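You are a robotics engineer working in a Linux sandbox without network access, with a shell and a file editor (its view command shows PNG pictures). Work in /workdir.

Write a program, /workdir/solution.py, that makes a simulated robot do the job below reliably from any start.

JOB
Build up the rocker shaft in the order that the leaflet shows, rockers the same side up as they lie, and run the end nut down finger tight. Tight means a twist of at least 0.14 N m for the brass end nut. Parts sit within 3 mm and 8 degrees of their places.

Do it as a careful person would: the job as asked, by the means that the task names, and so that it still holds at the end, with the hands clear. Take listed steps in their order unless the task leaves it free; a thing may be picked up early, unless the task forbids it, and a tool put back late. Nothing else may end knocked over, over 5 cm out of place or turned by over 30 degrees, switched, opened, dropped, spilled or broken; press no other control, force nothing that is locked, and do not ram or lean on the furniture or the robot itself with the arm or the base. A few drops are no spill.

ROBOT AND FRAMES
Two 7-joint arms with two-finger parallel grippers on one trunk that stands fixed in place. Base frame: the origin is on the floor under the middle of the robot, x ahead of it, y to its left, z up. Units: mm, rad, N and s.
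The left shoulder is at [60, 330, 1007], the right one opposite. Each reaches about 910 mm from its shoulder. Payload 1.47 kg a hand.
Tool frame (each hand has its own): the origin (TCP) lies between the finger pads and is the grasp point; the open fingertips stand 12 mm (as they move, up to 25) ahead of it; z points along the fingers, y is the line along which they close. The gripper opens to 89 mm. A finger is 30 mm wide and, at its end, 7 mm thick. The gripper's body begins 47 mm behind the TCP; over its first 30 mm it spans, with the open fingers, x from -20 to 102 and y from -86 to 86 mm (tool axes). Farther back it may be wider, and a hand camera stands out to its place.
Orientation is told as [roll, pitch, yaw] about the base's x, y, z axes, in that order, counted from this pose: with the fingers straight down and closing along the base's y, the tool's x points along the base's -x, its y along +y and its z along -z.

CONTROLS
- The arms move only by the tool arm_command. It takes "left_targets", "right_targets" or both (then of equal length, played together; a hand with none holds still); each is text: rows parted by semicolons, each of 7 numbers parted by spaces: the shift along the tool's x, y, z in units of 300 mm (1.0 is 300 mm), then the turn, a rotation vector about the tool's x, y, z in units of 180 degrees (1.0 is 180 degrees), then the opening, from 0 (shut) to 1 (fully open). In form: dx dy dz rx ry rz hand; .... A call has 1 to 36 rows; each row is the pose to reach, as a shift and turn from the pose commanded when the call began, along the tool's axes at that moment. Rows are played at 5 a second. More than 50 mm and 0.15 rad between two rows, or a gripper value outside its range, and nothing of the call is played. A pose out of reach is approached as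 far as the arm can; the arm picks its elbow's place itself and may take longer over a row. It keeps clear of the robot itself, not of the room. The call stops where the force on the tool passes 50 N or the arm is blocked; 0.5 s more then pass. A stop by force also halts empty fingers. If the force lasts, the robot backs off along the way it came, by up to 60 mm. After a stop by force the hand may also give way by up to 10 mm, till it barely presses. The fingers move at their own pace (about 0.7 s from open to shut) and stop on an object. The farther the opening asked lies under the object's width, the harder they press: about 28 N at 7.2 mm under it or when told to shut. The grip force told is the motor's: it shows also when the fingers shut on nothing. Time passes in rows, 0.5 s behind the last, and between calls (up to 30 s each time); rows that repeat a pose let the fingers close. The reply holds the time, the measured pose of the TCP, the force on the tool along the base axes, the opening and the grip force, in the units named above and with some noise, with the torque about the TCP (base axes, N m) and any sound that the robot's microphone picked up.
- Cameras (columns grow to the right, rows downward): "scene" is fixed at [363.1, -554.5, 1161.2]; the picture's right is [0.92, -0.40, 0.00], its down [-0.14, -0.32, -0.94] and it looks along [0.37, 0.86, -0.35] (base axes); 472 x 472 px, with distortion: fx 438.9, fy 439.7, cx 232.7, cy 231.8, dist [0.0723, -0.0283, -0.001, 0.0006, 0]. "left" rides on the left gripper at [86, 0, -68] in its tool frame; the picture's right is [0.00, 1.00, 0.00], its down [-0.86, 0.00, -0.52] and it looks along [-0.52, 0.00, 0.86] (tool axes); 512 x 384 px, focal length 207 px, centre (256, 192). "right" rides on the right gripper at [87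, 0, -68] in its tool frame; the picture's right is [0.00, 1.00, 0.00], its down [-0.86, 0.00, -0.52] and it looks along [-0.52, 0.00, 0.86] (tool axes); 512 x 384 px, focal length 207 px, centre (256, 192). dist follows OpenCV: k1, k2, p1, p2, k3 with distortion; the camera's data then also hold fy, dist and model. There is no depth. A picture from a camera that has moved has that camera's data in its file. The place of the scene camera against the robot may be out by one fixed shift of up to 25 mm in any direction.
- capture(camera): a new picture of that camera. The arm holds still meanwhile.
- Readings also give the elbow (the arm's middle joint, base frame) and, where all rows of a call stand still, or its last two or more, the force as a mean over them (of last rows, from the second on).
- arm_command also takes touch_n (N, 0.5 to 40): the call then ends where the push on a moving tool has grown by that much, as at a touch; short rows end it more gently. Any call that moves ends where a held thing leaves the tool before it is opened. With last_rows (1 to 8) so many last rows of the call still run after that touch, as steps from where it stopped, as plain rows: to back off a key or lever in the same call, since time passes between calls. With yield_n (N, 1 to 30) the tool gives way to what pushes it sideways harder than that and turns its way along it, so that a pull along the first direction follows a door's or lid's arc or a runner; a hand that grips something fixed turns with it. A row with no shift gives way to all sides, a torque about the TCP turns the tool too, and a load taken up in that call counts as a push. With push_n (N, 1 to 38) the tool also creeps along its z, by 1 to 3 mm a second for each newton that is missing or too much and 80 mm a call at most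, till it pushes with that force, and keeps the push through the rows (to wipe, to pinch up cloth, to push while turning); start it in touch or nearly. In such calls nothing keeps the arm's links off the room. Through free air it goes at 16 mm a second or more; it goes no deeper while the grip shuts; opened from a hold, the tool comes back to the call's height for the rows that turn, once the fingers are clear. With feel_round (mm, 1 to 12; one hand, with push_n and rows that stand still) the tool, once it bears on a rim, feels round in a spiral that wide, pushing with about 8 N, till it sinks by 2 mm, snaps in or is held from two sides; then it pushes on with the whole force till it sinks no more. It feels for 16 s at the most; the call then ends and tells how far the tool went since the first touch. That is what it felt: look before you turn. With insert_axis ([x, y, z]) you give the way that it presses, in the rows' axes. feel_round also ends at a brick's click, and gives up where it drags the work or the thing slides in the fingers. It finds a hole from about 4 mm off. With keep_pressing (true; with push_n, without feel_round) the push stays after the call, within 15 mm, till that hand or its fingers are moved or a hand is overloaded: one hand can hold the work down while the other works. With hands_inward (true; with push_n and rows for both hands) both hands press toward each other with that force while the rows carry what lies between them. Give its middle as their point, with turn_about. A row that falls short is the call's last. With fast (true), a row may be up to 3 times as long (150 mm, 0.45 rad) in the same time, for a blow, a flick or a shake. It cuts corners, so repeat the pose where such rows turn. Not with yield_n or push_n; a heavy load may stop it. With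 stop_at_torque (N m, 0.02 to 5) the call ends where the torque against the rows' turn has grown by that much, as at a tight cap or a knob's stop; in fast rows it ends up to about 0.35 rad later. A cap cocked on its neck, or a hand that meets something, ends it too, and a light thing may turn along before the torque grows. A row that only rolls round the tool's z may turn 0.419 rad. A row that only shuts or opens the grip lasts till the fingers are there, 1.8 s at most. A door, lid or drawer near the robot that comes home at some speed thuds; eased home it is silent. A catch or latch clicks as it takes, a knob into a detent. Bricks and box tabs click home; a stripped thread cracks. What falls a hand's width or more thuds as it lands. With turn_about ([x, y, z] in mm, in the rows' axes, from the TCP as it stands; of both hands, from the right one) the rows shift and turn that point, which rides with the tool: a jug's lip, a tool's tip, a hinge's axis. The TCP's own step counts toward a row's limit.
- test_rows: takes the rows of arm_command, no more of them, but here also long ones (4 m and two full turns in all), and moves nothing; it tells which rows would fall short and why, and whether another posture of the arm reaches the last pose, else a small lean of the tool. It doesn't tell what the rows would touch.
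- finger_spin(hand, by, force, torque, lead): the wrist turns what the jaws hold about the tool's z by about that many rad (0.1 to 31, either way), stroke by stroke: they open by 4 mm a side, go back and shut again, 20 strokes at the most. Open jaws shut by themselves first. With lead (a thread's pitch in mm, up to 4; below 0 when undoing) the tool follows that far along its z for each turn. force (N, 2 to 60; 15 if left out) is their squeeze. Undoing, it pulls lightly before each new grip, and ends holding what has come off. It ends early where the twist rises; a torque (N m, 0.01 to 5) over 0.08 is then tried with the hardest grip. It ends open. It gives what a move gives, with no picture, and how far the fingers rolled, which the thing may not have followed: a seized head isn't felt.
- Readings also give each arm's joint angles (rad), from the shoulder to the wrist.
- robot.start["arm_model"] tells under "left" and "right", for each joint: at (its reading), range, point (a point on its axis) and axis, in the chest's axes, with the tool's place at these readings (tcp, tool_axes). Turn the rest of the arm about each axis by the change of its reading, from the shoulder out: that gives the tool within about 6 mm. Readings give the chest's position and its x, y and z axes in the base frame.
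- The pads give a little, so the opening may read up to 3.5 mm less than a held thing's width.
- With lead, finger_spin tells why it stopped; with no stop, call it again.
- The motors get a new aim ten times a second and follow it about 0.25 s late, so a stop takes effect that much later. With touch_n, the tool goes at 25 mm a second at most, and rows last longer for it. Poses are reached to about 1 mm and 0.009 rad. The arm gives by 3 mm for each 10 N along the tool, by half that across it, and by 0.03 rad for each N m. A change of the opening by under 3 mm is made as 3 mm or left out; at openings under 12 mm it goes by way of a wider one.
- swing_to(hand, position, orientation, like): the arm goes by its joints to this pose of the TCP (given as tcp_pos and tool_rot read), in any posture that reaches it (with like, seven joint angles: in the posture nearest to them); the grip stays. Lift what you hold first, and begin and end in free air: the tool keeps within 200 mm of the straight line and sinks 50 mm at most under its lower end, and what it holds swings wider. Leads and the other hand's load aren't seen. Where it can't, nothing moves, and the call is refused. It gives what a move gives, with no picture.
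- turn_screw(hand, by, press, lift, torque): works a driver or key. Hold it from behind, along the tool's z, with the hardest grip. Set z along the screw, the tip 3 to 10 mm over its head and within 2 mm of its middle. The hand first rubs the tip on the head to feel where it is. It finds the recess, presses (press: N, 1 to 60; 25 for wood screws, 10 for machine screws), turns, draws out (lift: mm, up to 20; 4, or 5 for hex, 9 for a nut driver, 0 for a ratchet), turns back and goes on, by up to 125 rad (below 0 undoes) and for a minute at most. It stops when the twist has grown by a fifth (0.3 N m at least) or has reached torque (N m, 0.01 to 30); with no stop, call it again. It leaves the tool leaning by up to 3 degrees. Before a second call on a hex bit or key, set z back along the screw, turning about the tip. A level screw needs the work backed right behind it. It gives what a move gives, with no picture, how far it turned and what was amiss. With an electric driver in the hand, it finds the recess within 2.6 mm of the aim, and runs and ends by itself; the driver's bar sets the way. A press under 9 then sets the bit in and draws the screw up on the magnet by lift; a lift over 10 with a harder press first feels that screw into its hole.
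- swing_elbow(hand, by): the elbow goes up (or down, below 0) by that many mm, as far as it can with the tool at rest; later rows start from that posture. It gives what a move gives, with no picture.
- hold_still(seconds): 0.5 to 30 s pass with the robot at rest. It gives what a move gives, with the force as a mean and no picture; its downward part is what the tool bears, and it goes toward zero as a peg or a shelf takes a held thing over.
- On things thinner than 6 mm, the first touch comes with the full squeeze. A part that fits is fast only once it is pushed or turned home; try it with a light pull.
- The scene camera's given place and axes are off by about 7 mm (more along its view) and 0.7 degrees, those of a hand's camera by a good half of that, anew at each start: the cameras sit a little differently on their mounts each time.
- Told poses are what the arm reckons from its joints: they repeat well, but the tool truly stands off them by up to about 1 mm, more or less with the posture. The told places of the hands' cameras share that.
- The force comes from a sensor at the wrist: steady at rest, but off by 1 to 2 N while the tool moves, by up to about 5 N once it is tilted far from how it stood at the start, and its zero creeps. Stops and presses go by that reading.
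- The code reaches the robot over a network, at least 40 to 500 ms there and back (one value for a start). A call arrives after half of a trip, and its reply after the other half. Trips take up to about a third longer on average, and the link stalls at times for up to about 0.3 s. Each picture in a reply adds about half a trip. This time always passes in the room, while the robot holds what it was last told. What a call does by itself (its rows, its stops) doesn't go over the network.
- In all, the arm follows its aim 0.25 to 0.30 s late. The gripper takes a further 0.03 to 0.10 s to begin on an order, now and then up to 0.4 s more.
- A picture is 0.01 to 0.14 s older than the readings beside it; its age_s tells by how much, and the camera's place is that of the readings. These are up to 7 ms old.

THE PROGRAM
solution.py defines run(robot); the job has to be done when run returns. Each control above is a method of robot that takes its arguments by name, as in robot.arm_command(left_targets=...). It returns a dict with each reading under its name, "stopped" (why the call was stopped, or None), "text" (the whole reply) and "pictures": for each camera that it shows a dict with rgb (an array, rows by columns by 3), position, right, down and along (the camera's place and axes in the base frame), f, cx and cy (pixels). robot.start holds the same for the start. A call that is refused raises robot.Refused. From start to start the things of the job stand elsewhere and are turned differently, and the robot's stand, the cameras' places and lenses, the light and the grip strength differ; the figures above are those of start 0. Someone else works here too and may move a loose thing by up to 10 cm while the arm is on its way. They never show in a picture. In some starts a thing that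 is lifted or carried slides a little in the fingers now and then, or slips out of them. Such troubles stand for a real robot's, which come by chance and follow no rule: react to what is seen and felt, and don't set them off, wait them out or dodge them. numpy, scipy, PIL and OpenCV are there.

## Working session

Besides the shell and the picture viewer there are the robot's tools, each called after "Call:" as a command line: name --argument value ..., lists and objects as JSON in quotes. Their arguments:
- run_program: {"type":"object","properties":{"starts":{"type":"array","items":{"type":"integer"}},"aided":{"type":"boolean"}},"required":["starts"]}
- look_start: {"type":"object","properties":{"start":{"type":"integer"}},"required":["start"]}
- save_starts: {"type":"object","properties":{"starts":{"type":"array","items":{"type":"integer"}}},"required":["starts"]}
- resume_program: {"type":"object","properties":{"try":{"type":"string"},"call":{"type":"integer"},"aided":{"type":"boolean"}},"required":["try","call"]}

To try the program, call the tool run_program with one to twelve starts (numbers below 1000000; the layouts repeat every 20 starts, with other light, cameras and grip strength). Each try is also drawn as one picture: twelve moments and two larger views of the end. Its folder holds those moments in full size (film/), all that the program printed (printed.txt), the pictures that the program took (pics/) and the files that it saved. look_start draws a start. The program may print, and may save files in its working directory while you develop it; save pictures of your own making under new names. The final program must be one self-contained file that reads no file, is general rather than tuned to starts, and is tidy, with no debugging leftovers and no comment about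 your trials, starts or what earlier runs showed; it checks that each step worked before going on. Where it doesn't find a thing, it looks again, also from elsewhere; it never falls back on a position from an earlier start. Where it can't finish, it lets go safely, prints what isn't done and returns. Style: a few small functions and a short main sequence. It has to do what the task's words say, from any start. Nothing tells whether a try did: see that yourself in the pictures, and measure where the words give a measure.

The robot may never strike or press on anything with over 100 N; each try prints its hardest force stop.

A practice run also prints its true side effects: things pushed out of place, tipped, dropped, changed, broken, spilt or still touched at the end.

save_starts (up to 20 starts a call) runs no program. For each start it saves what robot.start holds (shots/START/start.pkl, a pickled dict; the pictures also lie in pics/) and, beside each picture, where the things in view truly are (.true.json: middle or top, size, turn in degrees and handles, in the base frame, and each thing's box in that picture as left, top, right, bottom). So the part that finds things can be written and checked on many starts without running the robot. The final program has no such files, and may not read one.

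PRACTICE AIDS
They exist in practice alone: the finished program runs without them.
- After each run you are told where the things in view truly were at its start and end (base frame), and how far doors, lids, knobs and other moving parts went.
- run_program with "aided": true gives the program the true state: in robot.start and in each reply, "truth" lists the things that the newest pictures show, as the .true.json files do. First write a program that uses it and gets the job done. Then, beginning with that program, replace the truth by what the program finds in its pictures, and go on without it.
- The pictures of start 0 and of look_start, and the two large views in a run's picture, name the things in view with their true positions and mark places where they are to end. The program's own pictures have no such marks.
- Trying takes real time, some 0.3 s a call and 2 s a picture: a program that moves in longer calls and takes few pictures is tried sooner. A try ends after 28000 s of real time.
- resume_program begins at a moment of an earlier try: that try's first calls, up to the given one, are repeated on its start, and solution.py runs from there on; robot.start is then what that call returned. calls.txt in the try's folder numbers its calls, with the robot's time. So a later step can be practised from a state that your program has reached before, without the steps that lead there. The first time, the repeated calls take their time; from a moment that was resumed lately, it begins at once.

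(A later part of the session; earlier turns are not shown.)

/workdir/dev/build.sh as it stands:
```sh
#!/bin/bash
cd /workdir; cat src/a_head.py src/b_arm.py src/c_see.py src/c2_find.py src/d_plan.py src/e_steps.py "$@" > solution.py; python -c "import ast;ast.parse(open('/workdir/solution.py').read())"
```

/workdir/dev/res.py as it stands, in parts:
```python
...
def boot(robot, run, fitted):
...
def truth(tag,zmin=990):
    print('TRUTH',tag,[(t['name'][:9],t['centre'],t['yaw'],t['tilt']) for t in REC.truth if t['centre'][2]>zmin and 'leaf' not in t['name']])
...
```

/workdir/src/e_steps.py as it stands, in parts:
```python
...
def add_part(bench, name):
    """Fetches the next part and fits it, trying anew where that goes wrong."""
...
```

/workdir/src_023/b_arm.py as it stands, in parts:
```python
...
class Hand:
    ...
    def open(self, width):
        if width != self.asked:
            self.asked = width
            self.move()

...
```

```bash
cd /workdir; sed -n 30,50p runs/036_start51/calls.txt | cut -c1-150; cat dev/log.py | head -80; cat dev/rec.py; ls dev/x*.py | tail -3; cat $(ls -t dev/x*.py | head -1)
```

```text
30 82.3 s swing_to
31 84.6 s arm_command
32 85.1 s capture
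33 87.0 s arm_command
34 89.9 s arm_command
35 91.3 s arm_command
36 93.3 s arm_command
37 95.4 s swing_to
38 97.1 s swing_to
39 98.4 s swing_to
40 100.0 s arm_command
41 102.3 s swing_to
42 103.9 s arm_command
43 104.4 s capture
44 109.3 s swing_to
45 113.0 s swing_to
46 113.7 s capture
47 119.9 s swing_to
48 123.0 s swing_to
49 124.4 s arm_command
50 124.9 s capture
# ---- dev logging
def _wrap(name,after):
    fn=globals()[name]
    def w(*a,**k):
        r=fn(*a,**k); after(r,*a,**k); return r
    w.__name__=name; globals()[name]=w
_wrap('look_closely',lambda f,b,p,g,h: print("FOUND",f.name,f.pos,f.heading,f.score,g.heading,g.lean,g.play,g.slack,'' if g.carries else 'SHIFT'))
def _seated(r,v,b,seat):
    top,under=r
    if sys._getframe(2).f_code.co_name=='straighten': print("STRAIGHTENED",seat.name,misturn(b,top),misturn(b,under))
    else: print("SEATED",seat.name,top and (top.pos-seat.pos,misturn(b,top),top.score),misturn(b,under))
_wrap('read_stack',_seated)
_screw=Hand.screw
def _s(h,by):
    r=_screw(h,by); print('SPIN rolled',round(r[0],1),r[1]); return r
Hand.screw=_s
# ---- recorder
import pickle, sys, traceback
class Recorder:
    def __init__(s): s.log=[]; s.truth=None; s.n=0; s.t=0
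    def bind(s, robot): s.robot=robot; s.start=robot.start; s.Refused=robot.Refused; s.last=robot.start; s.truth=robot.start.get('truth'); pickle.dump(robot.start,open('start.pkl','wb')); return s
    def __getattr__(s, name):
        def call(**kw):
            s.n+=1
            who='>'.join(f.name for f in traceback.extract_stack()[:-1] if f.name not in('w','_s','<genexpr>','call','run','<module>','real_run','move','look','fit_part','_run_module_as_main','_run_code'))[-60:]
            try: r=getattr(s.robot,name)(**kw)
            except s.Refused as e:
                print('   #%d %s REFUSED %s'%(s.n,who,e)); raise
            if r.get('truth') is not None: s.truth=r['truth']
            if name=='capture':
                fr=sys._getframe(2); loc={k:(v.name,v.pos,v.heading) for k,v in fr.f_locals.items() if isinstance(v,Thing)}
                b=fr.f_locals.get('bench')
                s.log.append(dict(n=s.n,who=who,side=kw['camera'],pic={k:v for k,v in r['pictures'][kw['camera']].items() if k!='rgb'},read={k:v for k,v in s.last.items() if k not in('pictures','truth','text')},truth=r.get('truth'),things=loc,fitted=list(b.fitted) if b else []))
                pickle.dump(s.log,open('log.pkl','wb')); print('   #%d %s picture'%(s.n,who))
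            else:
                s.last=r; side=kw.get('hand') or ('left' if 'left_targets' in kw else 'right')
                snd=[l for l in r['text'].split('\n') if 'heard' in l]
                print('   #%d t%.0f %s %s %s p%s w%.1f F%s q%s %s %s'%(s.n,r['t'],who,side[0],name[:5],np.round(r[side+'_tcp_pos'],1).tolist(),r[side+'_width'],np.round(r[side+'_wrist_force'],1).tolist(),np.round(r[side+'_joint angles'],1).tolist(),r['stopped'] or '',snd or ''))
            return r
        return call
REC=Recorder()
real_run=run
def run(robot):
    try: real_run(REC.bind(robot))
    except Exception: traceback.print_exc(file=sys.stdout)
    print('end t',REC.last['t'],' '*2500)
dev/x6.py
dev/x7.py
dev/x8.py
PREV=[]
def stack(h,tag):
    h.look(); T=sorted([t for t in REC.truth if t['name'][:3] in('bla','blu','all','yel','bro','bra') and t['centre'][2]>780],key=lambda t:t['centre'][2])
    off={'bla':(1.2,-4.2),'blu':(1.2,-4.2),'all':(-9.5,0)}
    c=np.mean([np.subtract(t['centre'][:2],spin(t['yaw']+90)[:2,:2]@off.get(t['name'][:3],(0,0))) for t in T],0)
    Y=np.array([int(t['yaw']+90) for t in T if t['name'][:3] in off]); d=Y-PREV[0] if len(PREV) and len(Y)==len(PREV[0]) else Y; PREV[:]=[Y]
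    print('STACK',tag,c.round(1),'dyaw',d[[1,4,7]].tolist() if len(d)==9 else d,'max',abs(d).max(),'nut',[(np.subtract(t['centre'],np.r_[c,0]).round(0).tolist(),t['tilt']) for t in T if t['name'][:3]=='bra']); return c
def sp(h,by,force):
    r=h.read(h.robot.finger_spin(hand=h.side,by=by,force=force,torque=.2,lead=1.5 if by>0 else -1.5)); h.asked=h.width; return r['fingers rolled']
def experiment(robot):
    b,H=boot(robot,'026_start47',12); h=H[0]; h.asked=0
    c=stack(h,'begin')
    for rad in(2.2,3.0):
      for way in(10,100,190,280,55):
        d=rad*toward(way)[:2]; force=20; ax=tool_axes(-60,0)
        h.move(np.r_[c+d,1056],ax); h.look(); n=[t for t in REC.truth if t['name'][:3]=='bra'][0]; low=1022+h.pos[2]-n['centre'][2]; inh=np.subtract(n['centre'][:2],h.pos[:2])
        h.move(np.r_[c+d,low+2],ax,step=1.5,touch_n=3); p=h.pos; st=h.stopped; h.open(31); h.move(np.r_[c+d,1041],ax)
        c=stack(h,("DROP",rad,'at',(p-np.r_[c,low]).round(1).tolist(),'inh',inh.round(1).tolist(),bool(st)))
        a=sp(h,5,force); c=stack(h,('  spin',round(a,1),(h.pos-np.r_[c,0]).round(1).tolist(),h.stopped))
        ok=False
        for k in range(4):
            r=h.read(h.robot.finger_spin(hand='left',by=-7 if k==0 else -2,force=30,torque=.5,lead=-1.5)); a=r['fingers rolled']; w=h.width; st=h.stopped; h.asked=w
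            if w>30: h.open(0)
            h.asked=0; ok=h.move(h.pos+10*UP,step=.5,touch_n=6)
            if ok: break
        c=stack(h,('     off',round(a,1),w,bool(ok)))
        if h.width<20 or not ok: print('lost',st); return
        y=h.axes[:,1]; hd=np.degrees(np.arctan2(-y[0],y[1])); h.move(np.r_[c,1056],tool_axes(hd,0)); h.swing(h.chain.solve(np.r_[c,1056],ax,np.array([0.3,0.8,-0.1,0.7,0.0,1.7,2.3])))
```

```bash
cd /workdir; printf '\n\n' >> src/b_arm.py
cat > dev/x9.py <<'EOF'
def experiment(robot):
    b,H=boot(robot,'036_start51',0)
    for h in H: h.open(45)
    b.mishaps.add('black rocker'); add_part(b,'black rocker'); truth('end',760)
EOF
dev/build.sh dev/rec.py dev/log.py dev/res.py dev/x9.py; grep -n "#3[3-9] \|#40 \|#41 " runs/036_start51/printed.txt | cut -c1-200
```

```text
34:   #33 t87 add_part>fetch>pick_up>close_on l arm_c p[618.2, 419.5, 815.0] w42.1 F[0.4, 0.3, -0.1] q[-0.5, 0.6, 0.1, 1.8, 0.8, 1.0, 1.0]  
35:   #34 t90 add_part>fetch>pick_up>close_on l arm_c p[617.9, 420.1, 780.0] w42.1 F[-0.3, 0.3, -0.3] q[-0.5, 0.7, 0.1, 1.8, 0.8, 1.0, 0.9]  
36:   #35 t91 add_part>fetch>pick_up>close_on>open l arm_c p[617.8, 420.2, 780.3] w27.3 F[-0.1, 0.4, -0.3] q[-0.5, 0.7, 0.1, 1.8, 0.8, 1.0, 0.9]  
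37:   #36 t93 add_part>fetch>pick_up l arm_c p[617.2, 420.3, 869.8] w27.3 F[0.1, 0.7, -1.7] q[-0.5, 0.5, 0.1, 1.8, 0.7, 1.1, 1.0]  
38:   #37 t95 add_part>bring_over_shaft>travel>swing l swing p[644.9, 336.7, 975.5] w0.0 F[0.9, -4.3, 6.1] q[-0.3, 0.3, 0.1, 1.7, 0.7, 1.1, 1.3] stopped (left hand): the held thing left the tool; the 
39:   #38 t97 add_part>bring_over_shaft>travel>swing l swing p[641.0, 267.7, 1054.8] w0.0 F[-0.2, 0.7, -0.5] q[-0.2, 0.2, 0.0, 1.7, 0.7, 1.1, 1.5]  
40:   #39 t98 add_part>bring_over_shaft>travel>swing l swing p[641.3, 268.4, 1054.6] w0.0 F[0.1, 0.7, -0.4] q[-0.2, 0.2, 0.0, 1.7, 0.7, 1.1, 1.5]  
42:   #40 t100 add_part>empty_hands>open l arm_c p[641.3, 268.4, 1054.6] w44.3 F[0.1, 0.9, -0.5] q[-0.2, 0.2, 0.0, 1.7, 0.7, 1.1, 1.5]  
43:   #41 t102 add_part>fetch>look_for>survey>go>travel>swing l swing p[592.4, 353.3, 989.8] w44.3 F[0.2, 0.0, -0.4] q[-0.1, 0.2, -0.0, 1.7, 0.1, 1.2, 1.5]  
```

Call:
resume_program --try "036_start51" --call 39 --aided true

```text
start 51: the program ran to its end; ended at 227 s after 49 calls; force stops 0; side effects: none; picture: runs/037_start51/film.png
truly, at the start (base frame, mm): black exhaust rocker middle [692.0, 405.0, 760.0], turned -82.0 degrees; alloy pedestal middle [700.0, 304.0, 762.0], turned -86.0 degrees; blue inlet rocker middle [767.0, -110.0, 760.0], turned -85.0 degrees; yellow spacer spring middle [620.0, -20.0, 767.0], turned -90.0 degrees; black exhaust rocker middle [621.0, 410.0, 760.0], turned -96.0 degrees; alloy pedestal middle [780.0, 311.0, 762.0], turned -95.0 degrees; blue inlet rocker middle [691.0, -105.0, 760.0], turned -98.0 degrees; yellow spacer spring middle [690.0, -20.0, 767.0], turned -90.0 degrees; black exhaust rocker middle [766.0, 410.0, 760.0], turned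 -94.0 degrees; alloy pedestal middle [620.0, 305.0, 762.0], turned -90.0 degrees; blue inlet rocker middle [622.0, -110.0, 760.0], turned -86.0 degrees; bronze thrust collar middle [765.0, -10.0, 757.0], turned -90.0 degrees; brass end nut middle [645.0, 45.0, 758.0], turned -90.0 degrees
truly, at the end (base frame, mm): black exhaust rocker middle [687.0, 155.0, 786.0], turned -91.0 degrees; alloy pedestal middle [700.0, 304.0, 762.0], turned -86.0 degrees; blue inlet rocker middle [767.0, -110.0, 760.0], turned -85.0 degrees; yellow spacer spring middle [620.0, -20.0, 767.0], turned -90.0 degrees; black exhaust rocker middle [563.0, 422.0, 753.0], turned -172.0 degrees; alloy pedestal middle [780.0, 310.0, 762.0], turned -95.0 degrees; blue inlet rocker middle [691.0, -105.0, 760.0], turned -98.0 degrees; yellow spacer spring middle [690.0, -20.0, 767.0], turned -90.0 degrees; black exhaust rocker middle [766.0, 410.0, 760.0], turned -94.0 degrees; alloy pedestal middle [620.0, 305.0, 762.0], turned -90.0 degrees; blue inlet rocker middle [622.0, -110.0, 760.0], turned -86.0 degrees; bronze thrust collar middle [765.0, -10.0, 757.0], turned -90.0 degrees; brass end nut middle [645.0, 45.0, 758.0], turned -90.0 degrees; rocker shaft stand middle [685.0, 160.0, 884.0], turned -90.0 degrees; rocker job board middle [735.0, 160.0, 752.0], turned -90.0 degrees
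```

```bash
cd /workdir; cut -c1-170 runs/037_start51/printed.txt | grep -v "^ *$" | head -70
```

```text
   #1 t100 experiment>open l arm_c p[641.1, 268.2, 1054.5] w44.3 F[0.1, 0.8, -0.3] q[-0.2, 0.2, 0.0, 1.7, 0.7, 1.1, 1.5]  
   #2 t102 experiment>open r arm_c p[420.2, -299.5, 1037.3] w45.1 F[0.0, 0.3, -0.2] q[-0.1, -0.7, 0.0, 2.6, 0.5, 0.9, 2.1]  
   #3 t104 experiment>add_part>fetch>look_for>survey>go>travel>swing l swing p[660.0, 396.1, 999.3] w44.3 F[0.1, 0.2, -0.1] q[-0.1, 0.5, -0.1, 1.3, 0.1, 1.4, 1.4]  
   #4 t106 experiment>add_part>fetch>look_for>survey>open l arm_c p[659.9, 396.2, 999.2] w88.3 F[0.0, 0.2, -0.1] q[-0.1, 0.5, -0.1, 1.3, 0.1, 1.4, 1.4]  
   #5 experiment>add_part>fetch>look_for>survey picture
   #6 t112 periment>add_part>fetch>look_for>survey>go>park>travel>swing l swing p[419.5, 300.3, 1036.3] w88.3 F[-0.1, 0.4, -0.1] q[-0.1, -0.7, 0.0, 2.6, 0.5, 0.9, 2.1]  
   #7 t115 experiment>add_part>fetch>look_for>survey>go>travel>swing r swing p[660.4, -83.5, 999.7] w45.1 F[-0.2, 0.0, 0.3] q[0.4, 0.6, -0.0, 1.1, 0.1, 1.4, 1.9]  
   #8 t117 experiment>add_part>fetch>look_for>survey>open r arm_c p[660.3, -83.8, 999.7] w88.3 F[-0.1, -0.1, 0.0] q[0.4, 0.6, -0.0, 1.1, 0.1, 1.4, 1.9]  
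   #9 experiment>add_part>fetch>look_for>survey picture
   #10 t123 easure_stand>look_at_shaft>look_down_on>go>park>travel>swing r swing p[419.5, -300.3, 1036.8] w88.3 F[0.0, 0.2, 0.0] q[-0.1, -0.7, -0.0, 2.6, 0.5, 0.9, 2.1]  
   #11 t125 tch>measure_stand>look_at_shaft>look_down_on>go>travel>swing l swing p[626.8, 261.0, 1053.1] w88.3 F[0.1, 0.2, -0.3] q[-0.1, 0.1, -0.0, 1.9, 0.8, 1.0, 1.6]  
   #12 t126 add_part>fetch>measure_stand>look_at_shaft>look_down_on>open l arm_c p[627.0, 261.5, 1053.3] w80.5 F[0.1, 0.6, -0.2] q[-0.1, 0.1, -0.0, 1.9, 0.8, 1.0, 1.6]  
   #13 t135 ment>add_part>fetch>measure_stand>look_at_shaft>look_down_on l arm_c p[681.7, 165.9, 895.0] w80.5 F[0.0, 0.4, 0.1] q[0.0, 0.4, 0.1, 1.8, 0.9, 0.6, 1.5]  
   #14 ment>add_part>fetch>measure_stand>look_at_shaft>look_down_on picture
   #15 t138 periment>add_part>fetch>measure_stand>look_at_shaft>back_off l arm_c p[631.3, 252.2, 895.6] w80.5 F[-0.1, 0.7, -0.4] q[-0.1, 0.3, 0.1, 2.0, 1.0, 0.7, 1.3]  
   #16 t141 easure_stand>look_at_shaft>look_down_on>go>park>travel>swing l swing p[419.7, 300.0, 1037.7] w80.5 F[-0.1, 0.7, -0.3] q[-0.1, -0.7, 0.0, 2.6, 0.5, 0.9, 2.1]  
   #17 t144 tch>measure_stand>look_at_shaft>look_down_on>go>travel>swing r swing p[626.4, 59.4, 1053.1] w88.3 F[-0.1, 0.2, 0.0] q[0.5, 0.3, 0.0, 1.6, 0.5, 0.6, 2.3]  
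   #18 t145 add_part>fetch>measure_stand>look_at_shaft>look_down_on>open r arm_c p[626.3, 58.7, 1052.8] w80.5 F[-0.2, 0.4, -0.4] q[0.5, 0.3, 0.0, 1.7, 0.5, 0.6, 2.3]  
   #19 t154 ment>add_part>fetch>measure_stand>look_at_shaft>look_down_on r arm_c p[681.4, 154.2, 894.2] w80.5 F[0.2, 0.6, -0.4] q[0.6, 0.8, 0.1, 1.3, 0.6, 0.4, 2.3]  
   #20 ment>add_part>fetch>measure_stand>look_at_shaft>look_down_on picture
   #21 t156 periment>add_part>fetch>measure_stand>look_at_shaft>back_off r arm_c p[631.2, 67.6, 894.5] w80.5 F[0.2, 0.4, -0.3] q[0.4, 0.5, 0.2, 1.8, 0.7, 0.3, 2.0]  
   #22 t161 experiment>add_part>fetch>look_closely>go>park>travel>swing r swing p[419.4, -300.1, 1037.8] w80.5 F[0.2, 0.3, -0.1] q[-0.1, -0.7, -0.0, 2.6, 0.5, 0.9, 2.1]  
   #23 t163 experiment>add_part>fetch>look_closely>go>travel>swing l swing p[558.9, 423.4, 860.2] w80.5 F[0.1, 0.3, 0.1] q[-0.2, 0.1, -0.0, 2.4, 1.5, 0.3, 1.2]  
   #24 t165 experiment>add_part>fetch>look_closely>open l arm_c p[558.8, 422.9, 860.3] w42.4 F[0.1, 0.4, 0.2] q[-0.2, 0.1, -0.0, 2.4, 1.5, 0.3, 1.2]  
   #25 experiment>add_part>fetch>look_closely picture
FOUND black rocker [571.  420.3 739.5] 450.0 0.20396742224693298 68 40.0 14 (0, 0) SHIFT
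   #26 t169 rt>fetch>take_aim>look_at_shaft>look_down_on>go>travel>swing l swing p[641.8, 268.0, 1054.3] w42.4 F[-0.3, 0.9, -0.1] q[-0.1, 0.2, 0.0, 1.7, 0.7, 1.1, 1.5]  
   #27 t170 ment>add_part>fetch>take_aim>look_at_shaft>look_down_on>open l arm_c p[641.6, 267.8, 1054.3] w47.5 F[0.1, 0.9, -0.4] q[-0.1, 0.2, 0.0, 1.7, 0.7, 1.1, 1.5]  
   #28 t173 xperiment>add_part>fetch>take_aim>look_at_shaft>look_down_on l arm_c p[683.3, 165.5, 896.9] w47.5 F[0.2, 1.0, -0.1] q[0.0, 0.5, 0.1, 1.8, 0.9, 0.7, 1.4]  
   #29 xperiment>add_part>fetch>take_aim>look_at_shaft>look_down_on picture
   #30 t176 experiment>add_part>fetch>take_aim>look_at_shaft>back_off l arm_c p[646.1, 258.8, 896.7] w47.5 F[0.1, 0.7, -0.3] q[-0.1, 0.4, 0.1, 1.9, 0.9, 0.9, 1.3]  
   #31 t178 experiment>add_part>fetch>look_closely>go>travel>swing l swing p[686.1, 415.4, 871.7] w47.5 F[-0.2, 0.6, -0.1] q[-0.5, 0.6, 0.2, 1.7, 0.8, 0.9, 1.3]  
   #32 t180 experiment>add_part>fetch>look_closely>open l arm_c p[685.8, 416.8, 871.9] w42.4 F[-0.1, 0.7, -0.3] q[-0.5, 0.6, 0.2, 1.7, 0.8, 0.9, 1.3]  
   #33 experiment>add_part>fetch>look_closely picture
FOUND black rocker [689.2 410.  751.5] 7.8 0.3088264763355255 -68 40.0 14 (0.0, 0.0) 
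   #34 t184 experiment>add_part>fetch>pick_up>close_on l arm_c p[685.7, 416.0, 816.8] w42.4 F[-0.2, 0.6, -0.4] q[-0.5, 0.7, 0.2, 1.7, 0.8, 0.9, 1.2]  
   #35 t186 experiment>add_part>fetch>pick_up>close_on l arm_c p[685.9, 415.9, 782.5] w42.4 F[0.4, 0.7, 0.0] q[-0.5, 0.7, 0.2, 1.6, 0.8, 0.8, 1.1]  
   #36 t188 experiment>add_part>fetch>pick_up>close_on>open l arm_c p[685.4, 415.9, 781.2] w27.3 F[-0.1, 0.8, -0.3] q[-0.5, 0.7, 0.2, 1.6, 0.8, 0.8, 1.1]  
   #37 t190 experiment>add_part>fetch>pick_up l arm_c p[684.9, 415.7, 870.8] w27.3 F[0.4, 0.7, -1.8] q[-0.4, 0.6, 0.1, 1.7, 0.8, 0.9, 1.3]  
   #38 t192 experiment>add_part>bring_over_shaft>travel>swing l swing p[641.5, 267.6, 1054.7] w27.3 F[0.1, 0.8, -1.3] q[-0.2, 0.2, 0.1, 1.7, 0.7, 1.1, 1.6]  
   #39 experiment>add_part>bring_over_shaft picture
   #40 t195 experiment>add_part>bring_over_shaft l arm_c p[683.1, 166.2, 1053.2] w27.3 F[0.3, 0.6, -1.3] q[-0.0, 0.3, 0.1, 1.6, 0.7, 1.0, 1.7]  
   #41 t198 experiment>add_part>slide_on>sink l arm_c p[682.9, 166.1, 1032.5] w27.3 F[0.1, 0.8, -0.9] q[-0.0, 0.3, 0.1, 1.6, 0.7, 1.0, 1.7] stopped in row 11 (left hand):
   #42 t211 experiment>add_part>slide_on>feel_down l arm_c p[682.8, 166.4, 951.9] w27.3 F[-2.0, 2.5, -0.5] q[-0.0, 0.4, 0.2, 1.7, 0.8, 0.8, 1.6]  
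   #43 t218 experiment>add_part>slide_on>sink l arm_c p[682.4, 166.3, 807.3] w27.3 F[-3.7, 1.4, 1.2] q[-0.1, 0.6, 0.2, 1.8, 0.9, 0.6, 1.3]  
   #44 t219 experiment>add_part>slide_on>sink l arm_c p[682.4, 166.3, 807.3] w27.3 F[-3.6, 1.5, 1.2] q[-0.1, 0.6, 0.2, 1.8, 0.9, 0.6, 1.3]  
   #45 t220 experiment>add_part>slide_on>sink l arm_c p[682.4, 166.3, 807.3] w27.3 F[-3.7, 1.6, 1.3] q[-0.1, 0.6, 0.2, 1.8, 0.9, 0.6, 1.3]  
   #46 t222 experiment>add_part>release>open l arm_c p[682.5, 166.2, 807.4] w41.6 F[0.2, 0.5, 0.1] q[-0.1, 0.6, 0.2, 1.8, 0.9, 0.6, 1.3]  
   #47 t224 experiment>add_part>release l arm_c p[682.5, 165.7, 895.6] w41.6 F[-0.1, 0.7, -0.6] q[-0.0, 0.5, 0.2, 1.8, 0.9, 0.7, 1.5]  
   #48 experiment>add_part>release picture
   #49 t227 experiment>add_part>release>back_off l arm_c p[645.7, 258.8, 896.3] w41.6 F[0.2, 1.0, -0.4] q[-0.2, 0.4, 0.1, 1.9, 0.9, 0.8, 1.3]  
SEATED black rocker (array([ 0.   , -0.675,  0.   ]), np.float64(-0.5999999999999943), np.float64(0.3451937139034271)) 0.0
TRUTH end [('black exh', [687.0, 155.0, 786.0], -91.0, 0), ('alloy ped', [700.0, 304.0, 762.0], -86.0, 0), ('yellow sp', [620.0, -20.0, 767.0], -90.0, 0), ('alloy ped', [
end t 226.8                                                                                                                                                               
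```

```bash
cd /workdir; dev/build.sh dev/rec.py dev/log.py
```

```text
(no output)
```

Call:
run_program --starts '[51,59,60,61,62,63,64,65,66,67]' --aided true

```text
start 51: the program ran to its end; ended at 1028 s after 390 calls; force stops 0; side effects: none; picture: runs/038_start51/film.png
truly, at the start (base frame, mm): black exhaust rocker middle [692.0, 405.0, 760.0], turned -82.0 degrees; alloy pedestal middle [700.0, 304.0, 762.0], turned -86.0 degrees; blue inlet rocker middle [767.0, -110.0, 760.0], turned -85.0 degrees; yellow spacer spring middle [620.0, -20.0, 767.0], turned -90.0 degrees; black exhaust rocker middle [621.0, 410.0, 760.0], turned -96.0 degrees; alloy pedestal middle [780.0, 311.0, 762.0], turned -95.0 degrees; blue inlet rocker middle [691.0, -105.0, 760.0], turned -98.0 degrees; yellow spacer spring middle [690.0, -20.0, 767.0], turned -90.0 degrees; black exhaust rocker middle [766.0, 410.0, 760.0], turned -94.0 degrees; alloy pedestal middle [620.0, 305.0, 762.0], turned -90.0 degrees; blue inlet rocker middle [622.0, -110.0, 760.0], turned -86.0 degrees; bronze thrust collar middle [765.0, -10.0, 757.0], turned -90.0 degrees; brass end nut middle [645.0, 45.0, 758.0], turned -90.0 degrees
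truly, at the end (base frame, mm): black exhaust rocker middle [687.0, 155.0, 868.0], turned -91.0 degrees; alloy pedestal middle [675.0, 159.0, 886.0], turned -90.0 degrees; blue inlet rocker middle [687.0, 155.0, 986.0], turned -91.0 degrees; yellow spacer spring middle [684.0, 159.0, 845.0], turned -90.0 degrees; black exhaust rocker middle [686.0, 155.0, 786.0], turned -92.0 degrees; alloy pedestal middle [675.0, 159.0, 968.0], turned -90.0 degrees; blue inlet rocker middle [687.0, 155.0, 904.0], turned -90.0 degrees; yellow spacer spring middle [685.0, 159.0, 927.0], turned -90.0 degrees; black exhaust rocker middle [686.0, 155.0, 950.0], turned -91.0 degrees; alloy pedestal middle [675.0, 159.0, 804.0], turned -90.0 degrees; blue inlet rocker middle [687.0, 155.0, 822.0], turned -89.0 degrees; bronze thrust collar middle [685.0, 159.0, 999.0], turned -90.0 degrees; brass end nut middle [685.0, 159.0, 1012.0], turned -87.0 degrees; rocker shaft stand middle [685.0, 159.0, 884.0], turned -90.0 degrees

start 59: the program ran to its end; ended at 1059 s after 434 calls; force stops 0; side effects: none; picture: runs/038_start59/film.png
truly, at the start (base frame, mm): black exhaust rocker middle [692.0, 406.0, 760.0], turned -82.0 degrees; alloy pedestal middle [700.0, 304.0, 762.0], turned -86.0 degrees; blue inlet rocker middle [767.0, -109.0, 760.0], turned -85.0 degrees; yellow spacer spring middle [620.0, -20.0, 767.0], turned -90.0 degrees; black exhaust rocker middle [621.0, 410.0, 760.0], turned -96.0 degrees; alloy pedestal middle [780.0, 311.0, 762.0], turned -95.0 degrees; blue inlet rocker middle [691.0, -105.0, 760.0], turned -98.0 degrees; yellow spacer spring middle [690.0, -20.0, 767.0], turned -90.0 degrees; black exhaust rocker middle [766.0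, 410.0, 760.0], turned -94.0 degrees; alloy pedestal middle [620.0, 305.0, 762.0], turned -90.0 degrees; blue inlet rocker middle [622.0, -109.0, 760.0], turned -86.0 degrees; bronze thrust collar middle [765.0, -10.0, 757.0], turned -90.0 degrees; brass end nut middle [645.0, 45.0, 758.0], turned -90.0 degrees; rocker shaft stand middle [685.0, 160.0, 884.0], turned -90.0 degrees
truly, at the end (base frame, mm): black exhaust rocker middle [686.0, 156.0, 868.0], turned -90.0 degrees; alloy pedestal middle [675.0, 160.0, 886.0], turned -90.0 degrees; blue inlet rocker middle [686.0, 156.0, 904.0], turned -90.0 degrees; yellow spacer spring middle [685.0, 160.0, 845.0], turned -90.0 degrees; black exhaust rocker middle [686.0, 156.0, 786.0], turned -90.0 degrees; alloy pedestal middle [675.0, 161.0, 968.0], turned -90.0 degrees; blue inlet rocker middle [686.0, 156.0, 822.0], turned -91.0 degrees; yellow spacer spring middle [685.0, 160.0, 927.0], turned -90.0 degrees; black exhaust rocker middle [686.0, 156.0, 950.0], turned -91.0 degrees; alloy pedestal middle [675.0, 160.0, 804.0], turned -89.0 degrees; blue inlet rocker middle [686.0, 156.0, 986.0], turned -93.0 degrees; bronze thrust collar middle [685.0, 161.0, 999.0], turned -91.0 degrees; brass end nut middle [685.0, 160.0, 1012.0], turned -89.0 degrees; rocker shaft stand middle [685.0, 160.0, 884.0], turned -90.0 degrees

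start 60: the program ran to its end; ended at 850 s after 344 calls; force stops 0; side effects: none; picture: runs/038_start60/film.png
truly, at the start (base frame, mm): black exhaust rocker middle [692.0, 405.0, 760.0], turned -82.0 degrees; alloy pedestal middle [700.0, 304.0, 762.0], turned -86.0 degrees; blue inlet rocker middle [767.0, -110.0, 760.0], turned -85.0 degrees; yellow spacer spring middle [620.0, -20.0, 767.0], turned -90.0 degrees; black exhaust rocker middle [621.0, 410.0, 760.0], turned -96.0 degrees; alloy pedestal middle [780.0, 311.0, 762.0], turned -95.0 degrees; blue inlet rocker middle [691.0, -105.0, 760.0], turned -98.0 degrees; yellow spacer spring middle [690.0, -20.0, 767.0], turned -90.0 degrees; black exhaust rocker middle [766.0, 410.0, 760.0], turned -94.0 degrees; alloy pedestal middle [620.0, 305.0, 762.0], turned -90.0 degrees; blue inlet rocker middle [622.0, -110.0, 760.0], turned -86.0 degrees; bronze thrust collar middle [765.0, -10.0, 757.0], turned -90.0 degrees; brass end nut middle [645.0, 45.0, 758.0], turned -90.0 degrees; rocker shaft stand middle [685.0, 160.0, 884.0], turned -90.0 degrees
truly, at the end (base frame, mm): black exhaust rocker middle [686.0, 155.0, 868.0], turned -92.0 degrees; alloy pedestal middle [675.0, 160.0, 886.0], turned -90.0 degrees; blue inlet rocker middle [686.0, 155.0, 986.0], turned -91.0 degrees; yellow spacer spring middle [685.0, 159.0, 845.0], turned -90.0 degrees; black exhaust rocker middle [687.0, 155.0, 786.0], turned -91.0 degrees; alloy pedestal middle [675.0, 160.0, 968.0], turned -90.0 degrees; blue inlet rocker middle [686.0, 156.0, 904.0], turned -91.0 degrees; yellow spacer spring middle [685.0, 159.0, 927.0], turned -89.0 degrees; black exhaust rocker middle [686.0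, 155.0, 950.0], turned -91.0 degrees; alloy pedestal middle [676.0, 160.0, 804.0], turned -90.0 degrees; blue inlet rocker middle [686.0, 155.0, 822.0], turned -91.0 degrees; bronze thrust collar middle [685.0, 160.0, 999.0], turned -91.0 degrees; brass end nut middle [685.0, 160.0, 1012.0], turned -89.0 degrees; rocker shaft stand middle [685.0, 160.0, 884.0], turned -90.0 degrees

start 61: the program ran to its end; ended at 865 s after 384 calls; force stops 0; side effects: none; picture: runs/038_start61/film.png
truly, at the start (base frame, mm): black exhaust rocker middle [692.0, 405.0, 760.0], turned -82.0 degrees; alloy pedestal middle [700.0, 304.0, 762.0], turned -86.0 degrees; blue inlet rocker middle [767.0, -110.0, 760.0], turned -85.0 degrees; yellow spacer spring middle [620.0, -20.0, 767.0], turned -90.0 degrees; black exhaust rocker middle [621.0, 410.0, 760.0], turned -96.0 degrees; alloy pedestal middle [780.0, 311.0, 762.0], turned -95.0 degrees; blue inlet rocker middle [691.0, -105.0, 760.0], turned -98.0 degrees; yellow spacer spring middle [690.0, -20.0, 767.0], turned -90.0 degrees; black exhaust rocker middle [766.0, 410.0, 760.0], turned -94.0 degrees; alloy pedestal middle [620.0, 305.0, 762.0], turned -90.0 degrees; blue inlet rocker middle [622.0, -110.0, 760.0], turned -86.0 degrees; bronze thrust collar middle [765.0, -10.0, 757.0], turned -90.0 degrees; brass end nut middle [645.0, 45.0, 758.0], turned -90.0 degrees; rocker shaft stand middle [685.0, 160.0, 884.0], turned -90.0 degrees; rocker job board middle [735.0, 160.0, 752.0], turned -90.0 degrees
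truly, at the end (base frame, mm): black exhaust rocker middle [687.0, 155.0, 868.0], turned -91.0 degrees; alloy pedestal middle [676.0, 160.0, 886.0], turned -90.0 degrees; blue inlet rocker middle [687.0, 155.0, 986.0], turned -90.0 degrees; yellow spacer spring middle [686.0, 159.0, 845.0], turned -90.0 degrees; black exhaust rocker middle [687.0, 156.0, 786.0], turned -92.0 degrees; alloy pedestal middle [676.0, 160.0, 968.0], turned -89.0 degrees; blue inlet rocker middle [687.0, 155.0, 904.0], turned -90.0 degrees; yellow spacer spring middle [686.0, 160.0, 927.0], turned -90.0 degrees; black exhaust rocker middle [687.0, 155.0, 950.0], turned -91.0 degrees; alloy pedestal middle [676.0, 159.0, 804.0], turned -89.0 degrees; blue inlet rocker middle [687.0, 156.0, 822.0], turned -91.0 degrees; bronze thrust collar middle [686.0, 160.0, 999.0], turned -88.0 degrees; brass end nut middle [685.0, 160.0, 1012.0], turned -88.0 degrees; rocker shaft stand middle [685.0, 160.0, 884.0], turned -90.0 degrees

start 62: the program ran to its end; ended at 812 s after 333 calls; force stops 0; side effects: none; picture: runs/038_start62/film.png
truly, at the start (base frame, mm): black exhaust rocker middle [692.0, 405.0, 760.0], turned -82.0 degrees; alloy pedestal middle [700.0, 304.0, 762.0], turned -86.0 degrees; blue inlet rocker middle [767.0, -110.0, 760.0], turned -85.0 degrees; yellow spacer spring middle [620.0, -20.0, 767.0], turned -90.0 degrees; black exhaust rocker middle [621.0, 410.0, 760.0], turned -96.0 degrees; alloy pedestal middle [780.0, 311.0, 762.0], turned -95.0 degrees; blue inlet rocker middle [691.0, -105.0, 760.0], turned -98.0 degrees; yellow spacer spring middle [690.0, -20.0, 767.0], turned -90.0 degrees; black exhaust rocker middle [766.0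, 410.0, 760.0], turned -94.0 degrees; alloy pedestal middle [620.0, 305.0, 762.0], turned -90.0 degrees; blue inlet rocker middle [622.0, -110.0, 760.0], turned -86.0 degrees; bronze thrust collar middle [765.0, -10.0, 757.0], turned -90.0 degrees; brass end nut middle [645.0, 45.0, 758.0], turned -90.0 degrees; rocker shaft stand middle [685.0, 160.0, 884.0], turned -90.0 degrees
truly, at the end (base frame, mm): black exhaust rocker middle [687.0, 155.0, 868.0], turned -89.0 degrees; alloy pedestal middle [675.0, 160.0, 886.0], turned -89.0 degrees; blue inlet rocker middle [687.0, 155.0, 986.0], turned -91.0 degrees; yellow spacer spring middle [685.0, 159.0, 845.0], turned -89.0 degrees; black exhaust rocker middle [686.0, 155.0, 786.0], turned -89.0 degrees; alloy pedestal middle [675.0, 159.0, 968.0], turned -89.0 degrees; blue inlet rocker middle [687.0, 155.0, 904.0], turned -88.0 degrees; yellow spacer spring middle [685.0, 159.0, 927.0], turned -90.0 degrees; black exhaust rocker middle [686.0, 155.0, 950.0], turned -91.0 degrees; alloy pedestal middle [676.0, 159.0, 804.0], turned -89.0 degrees; blue inlet rocker middle [687.0, 155.0, 822.0], turned -90.0 degrees; bronze thrust collar middle [685.0, 159.0, 999.0], turned -90.0 degrees; brass end nut middle [685.0, 159.0, 1012.0], turned -85.0 degrees; rocker shaft stand middle [685.0, 159.0, 884.0], turned -90.0 degrees

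start 63: the program ran to its end; ended at 837 s after 376 calls; force stops 0; side effects: none; picture: runs/038_start63/film.png
truly, at the start (base frame, mm): black exhaust rocker middle [692.0, 405.0, 760.0], turned -82.0 degrees; alloy pedestal middle [700.0, 304.0, 762.0], turned -86.0 degrees; blue inlet rocker middle [767.0, -110.0, 760.0], turned -85.0 degrees; yellow spacer spring middle [620.0, -20.0, 767.0], turned -90.0 degrees; black exhaust rocker middle [621.0, 410.0, 760.0], turned -96.0 degrees; alloy pedestal middle [780.0, 311.0, 762.0], turned -95.0 degrees; blue inlet rocker middle [691.0, -105.0, 760.0], turned -98.0 degrees; yellow spacer spring middle [690.0, -20.0, 767.0], turned -90.0 degrees; black exhaust rocker middle [766.0, 410.0, 760.0], turned -94.0 degrees; alloy pedestal middle [620.0, 305.0, 762.0], turned -90.0 degrees; blue inlet rocker middle [622.0, -110.0, 760.0], turned -86.0 degrees; bronze thrust collar middle [765.0, -10.0, 757.0], turned -90.0 degrees; brass end nut middle [645.0, 45.0, 758.0], turned -90.0 degrees; rocker shaft stand middle [685.0, 160.0, 884.0], turned -90.0 degrees
truly, at the end (base frame, mm): black exhaust rocker middle [687.0, 155.0, 868.0], turned -90.0 degrees; alloy pedestal middle [676.0, 160.0, 886.0], turned -90.0 degrees; blue inlet rocker middle [687.0, 156.0, 986.0], turned -92.0 degrees; yellow spacer spring middle [686.0, 159.0, 845.0], turned -90.0 degrees; black exhaust rocker middle [687.0, 155.0, 786.0], turned -91.0 degrees; alloy pedestal middle [676.0, 160.0, 968.0], turned -90.0 degrees; blue inlet rocker middle [687.0, 155.0, 904.0], turned -90.0 degrees; yellow spacer spring middle [685.0, 159.0, 927.0], turned -90.0 degrees; black exhaust rocker middle [687.0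, 155.0, 950.0], turned -90.0 degrees; alloy pedestal middle [676.0, 160.0, 804.0], turned -90.0 degrees; blue inlet rocker middle [687.0, 155.0, 822.0], turned -90.0 degrees; bronze thrust collar middle [686.0, 160.0, 999.0], turned -91.0 degrees; brass end nut middle [686.0, 160.0, 1012.0], turned -88.0 degrees; rocker shaft stand middle [686.0, 160.0, 884.0], turned -90.0 degrees

start 64: the program ran to its end; ended at 821 s after 331 calls; force stops 0; side effects: none; picture: runs/038_start64/film.png
truly, at the start (base frame, mm): black exhaust rocker middle [692.0, 405.0, 760.0], turned -82.0 degrees; alloy pedestal middle [700.0, 304.0, 762.0], turned -86.0 degrees; blue inlet rocker middle [767.0, -110.0, 760.0], turned -85.0 degrees; yellow spacer spring middle [620.0, -20.0, 767.0], turned -90.0 degrees; black exhaust rocker middle [621.0, 410.0, 760.0], turned -96.0 degrees; alloy pedestal middle [780.0, 311.0, 762.0], turned -95.0 degrees; blue inlet rocker middle [691.0, -105.0, 760.0], turned -98.0 degrees; yellow spacer spring middle [690.0, -20.0, 767.0], turned -90.0 degrees; black exhaust rocker middle [766.0, 410.0, 760.0], turned -94.0 degrees; alloy pedestal middle [620.0, 305.0, 762.0], turned -90.0 degrees; blue inlet rocker middle [622.0, -110.0, 760.0], turned -86.0 degrees; bronze thrust collar middle [765.0, -10.0, 757.0], turned -90.0 degrees; brass end nut middle [645.0, 45.0, 758.0], turned -90.0 degrees
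truly, at the end (base frame, mm): black exhaust rocker middle [687.0, 155.0, 868.0], turned -91.0 degrees; alloy pedestal middle [676.0, 160.0, 886.0], turned -90.0 degrees; blue inlet rocker middle [687.0, 155.0, 986.0], turned -91.0 degrees; yellow spacer spring middle [686.0, 159.0, 845.0], turned -89.0 degrees; black exhaust rocker middle [687.0, 155.0, 786.0], turned -91.0 degrees; alloy pedestal middle [676.0, 160.0, 968.0], turned -90.0 degrees; blue inlet rocker middle [687.0, 155.0, 904.0], turned -91.0 degrees; yellow spacer spring middle [686.0, 159.0, 927.0], turned -90.0 degrees; black exhaust rocker middle [687.0, 155.0, 950.0], turned -91.0 degrees; alloy pedestal middle [676.0, 159.0, 804.0], turned -89.0 degrees; blue inlet rocker middle [687.0, 155.0, 822.0], turned -92.0 degrees; bronze thrust collar middle [686.0, 159.0, 999.0], turned -90.0 degrees; brass end nut middle [685.0, 160.0, 1012.0], turned -87.0 degrees; rocker shaft stand middle [686.0, 160.0, 884.0], turned -90.0 degrees

start 65: the program ran to its end; ended at 813 s after 316 calls; force stops 0; side effects: none; picture: runs/038_start65/film.png
truly, at the start (base frame, mm): black exhaust rocker middle [692.0, 405.0, 760.0], turned -82.0 degrees; alloy pedestal middle [700.0, 304.0, 762.0], turned -86.0 degrees; blue inlet rocker middle [767.0, -110.0, 760.0], turned -85.0 degrees; yellow spacer spring middle [620.0, -20.0, 767.0], turned -90.0 degrees; black exhaust rocker middle [621.0, 410.0, 760.0], turned -96.0 degrees; alloy pedestal middle [780.0, 311.0, 762.0], turned -95.0 degrees; blue inlet rocker middle [691.0, -105.0, 760.0], turned -98.0 degrees; yellow spacer spring middle [690.0, -20.0, 767.0], turned -90.0 degrees; black exhaust rocker middle [766.0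, 410.0, 760.0], turned -94.0 degrees; alloy pedestal middle [620.0, 305.0, 762.0], turned -90.0 degrees; blue inlet rocker middle [622.0, -110.0, 760.0], turned -86.0 degrees; bronze thrust collar middle [765.0, -10.0, 757.0], turned -90.0 degrees; brass end nut middle [645.0, 45.0, 758.0], turned -90.0 degrees; rocker shaft stand middle [685.0, 160.0, 884.0], turned -90.0 degrees; rocker job board middle [735.0, 160.0, 752.0], turned -90.0 degrees
truly, at the end (base frame, mm): black exhaust rocker middle [686.0, 155.0, 868.0], turned -91.0 degrees; alloy pedestal middle [676.0, 159.0, 886.0], turned -89.0 degrees; blue inlet rocker middle [687.0, 155.0, 986.0], turned -91.0 degrees; yellow spacer spring middle [685.0, 160.0, 845.0], turned -90.0 degrees; black exhaust rocker middle [687.0, 156.0, 786.0], turned -90.0 degrees; alloy pedestal middle [676.0, 160.0, 968.0], turned -90.0 degrees; blue inlet rocker middle [687.0, 155.0, 904.0], turned -91.0 degrees; yellow spacer spring middle [686.0, 159.0, 927.0], turned -91.0 degrees; black exhaust rocker middle [687.0, 155.0, 950.0], turned -92.0 degrees; alloy pedestal middle [676.0, 160.0, 804.0], turned -89.0 degrees; blue inlet rocker middle [687.0, 155.0, 822.0], turned -89.0 degrees; bronze thrust collar middle [686.0, 159.0, 999.0], turned -90.0 degrees; brass end nut middle [685.0, 160.0, 1012.0], turned -86.0 degrees; rocker shaft stand middle [685.0, 160.0, 884.0], turned -90.0 degrees

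start 66: the program ran to its end; ended at 774 s after 343 calls; force stops 0; side effects: none; picture: runs/038_start66/film.png
truly, at the start (base frame, mm): black exhaust rocker middle [692.0, 405.0, 760.0], turned -82.0 degrees; alloy pedestal middle [700.0, 304.0, 762.0], turned -86.0 degrees; blue inlet rocker middle [767.0, -110.0, 760.0], turned -85.0 degrees; yellow spacer spring middle [620.0, -20.0, 767.0], turned -90.0 degrees; black exhaust rocker middle [621.0, 410.0, 760.0], turned -96.0 degrees; alloy pedestal middle [780.0, 311.0, 762.0], turned -95.0 degrees; blue inlet rocker middle [691.0, -105.0, 760.0], turned -98.0 degrees; yellow spacer spring middle [690.0, -20.0, 767.0], turned -90.0 degrees; black exhaust rocker middle [766.0, 410.0, 760.0], turned -94.0 degrees; alloy pedestal middle [620.0, 305.0, 762.0], turned -90.0 degrees; blue inlet rocker middle [622.0, -110.0, 760.0], turned -86.0 degrees; bronze thrust collar middle [765.0, -10.0, 757.0], turned -90.0 degrees; brass end nut middle [645.0, 45.0, 758.0], turned -90.0 degrees; rocker shaft stand middle [685.0, 160.0, 884.0], turned -90.0 degrees
truly, at the end (base frame, mm): black exhaust rocker middle [686.0, 156.0, 868.0], turned -90.0 degrees; alloy pedestal middle [675.0, 160.0, 886.0], turned -89.0 degrees; blue inlet rocker middle [686.0, 156.0, 986.0], turned -90.0 degrees; yellow spacer spring middle [685.0, 160.0, 845.0], turned -90.0 degrees; black exhaust rocker middle [686.0, 156.0, 786.0], turned -91.0 degrees; alloy pedestal middle [675.0, 160.0, 968.0], turned -90.0 degrees; blue inlet rocker middle [686.0, 156.0, 904.0], turned -91.0 degrees; yellow spacer spring middle [685.0, 160.0, 927.0], turned -90.0 degrees; black exhaust rocker middle [687.0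, 156.0, 950.0], turned -91.0 degrees; alloy pedestal middle [676.0, 160.0, 804.0], turned -89.0 degrees; blue inlet rocker middle [686.0, 156.0, 822.0], turned -92.0 degrees; bronze thrust collar middle [685.0, 160.0, 999.0], turned -90.0 degrees; brass end nut middle [685.0, 160.0, 1012.0], turned -87.0 degrees; rocker shaft stand middle [685.0, 160.0, 884.0], turned -90.0 degrees

start 67: the program ran to its end; ended at 728 s after 317 calls; force stops 0; side effects: none; picture: runs/038_start67/film.png
truly, at the start (base frame, mm): black exhaust rocker middle [692.0, 405.0, 760.0], turned -82.0 degrees; alloy pedestal middle [700.0, 304.0, 762.0], turned -86.0 degrees; blue inlet rocker middle [767.0, -110.0, 760.0], turned -85.0 degrees; yellow spacer spring middle [620.0, -20.0, 767.0], turned -90.0 degrees; black exhaust rocker middle [621.0, 410.0, 760.0], turned -96.0 degrees; alloy pedestal middle [780.0, 311.0, 762.0], turned -95.0 degrees; blue inlet rocker middle [691.0, -105.0, 760.0], turned -98.0 degrees; yellow spacer spring middle [690.0, -20.0, 767.0], turned -90.0 degrees; black exhaust rocker middle [766.0, 410.0, 760.0], turned -94.0 degrees; alloy pedestal middle [620.0, 305.0, 762.0], turned -90.0 degrees; blue inlet rocker middle [622.0, -110.0, 760.0], turned -86.0 degrees; bronze thrust collar middle [765.0, -10.0, 757.0], turned -90.0 degrees; brass end nut middle [645.0, 45.0, 758.0], turned -90.0 degrees; rocker shaft stand middle [685.0, 160.0, 884.0], turned -90.0 degrees
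truly, at the end (base frame, mm): black exhaust rocker middle [687.0, 156.0, 868.0], turned -90.0 degrees; alloy pedestal middle [676.0, 160.0, 886.0], turned -90.0 degrees; blue inlet rocker middle [687.0, 155.0, 986.0], turned -91.0 degrees; yellow spacer spring middle [685.0, 159.0, 845.0], turned -89.0 degrees; black exhaust rocker middle [686.0, 156.0, 786.0], turned -91.0 degrees; alloy pedestal middle [675.0, 160.0, 968.0], turned -90.0 degrees; blue inlet rocker middle [687.0, 155.0, 904.0], turned -88.0 degrees; yellow spacer spring middle [686.0, 159.0, 927.0], turned -90.0 degrees; black exhaust rocker middle [686.0, 156.0, 950.0], turned -91.0 degrees; alloy pedestal middle [676.0, 159.0, 804.0], turned -89.0 degrees; blue inlet rocker middle [687.0, 155.0, 822.0], turned -91.0 degrees; bronze thrust collar middle [686.0, 160.0, 999.0], turned -90.0 degrees; brass end nut middle [685.0, 160.0, 1012.0], turned -87.0 degrees; rocker shaft stand middle [685.0, 160.0, 884.0], turned -90.0 degrees
```

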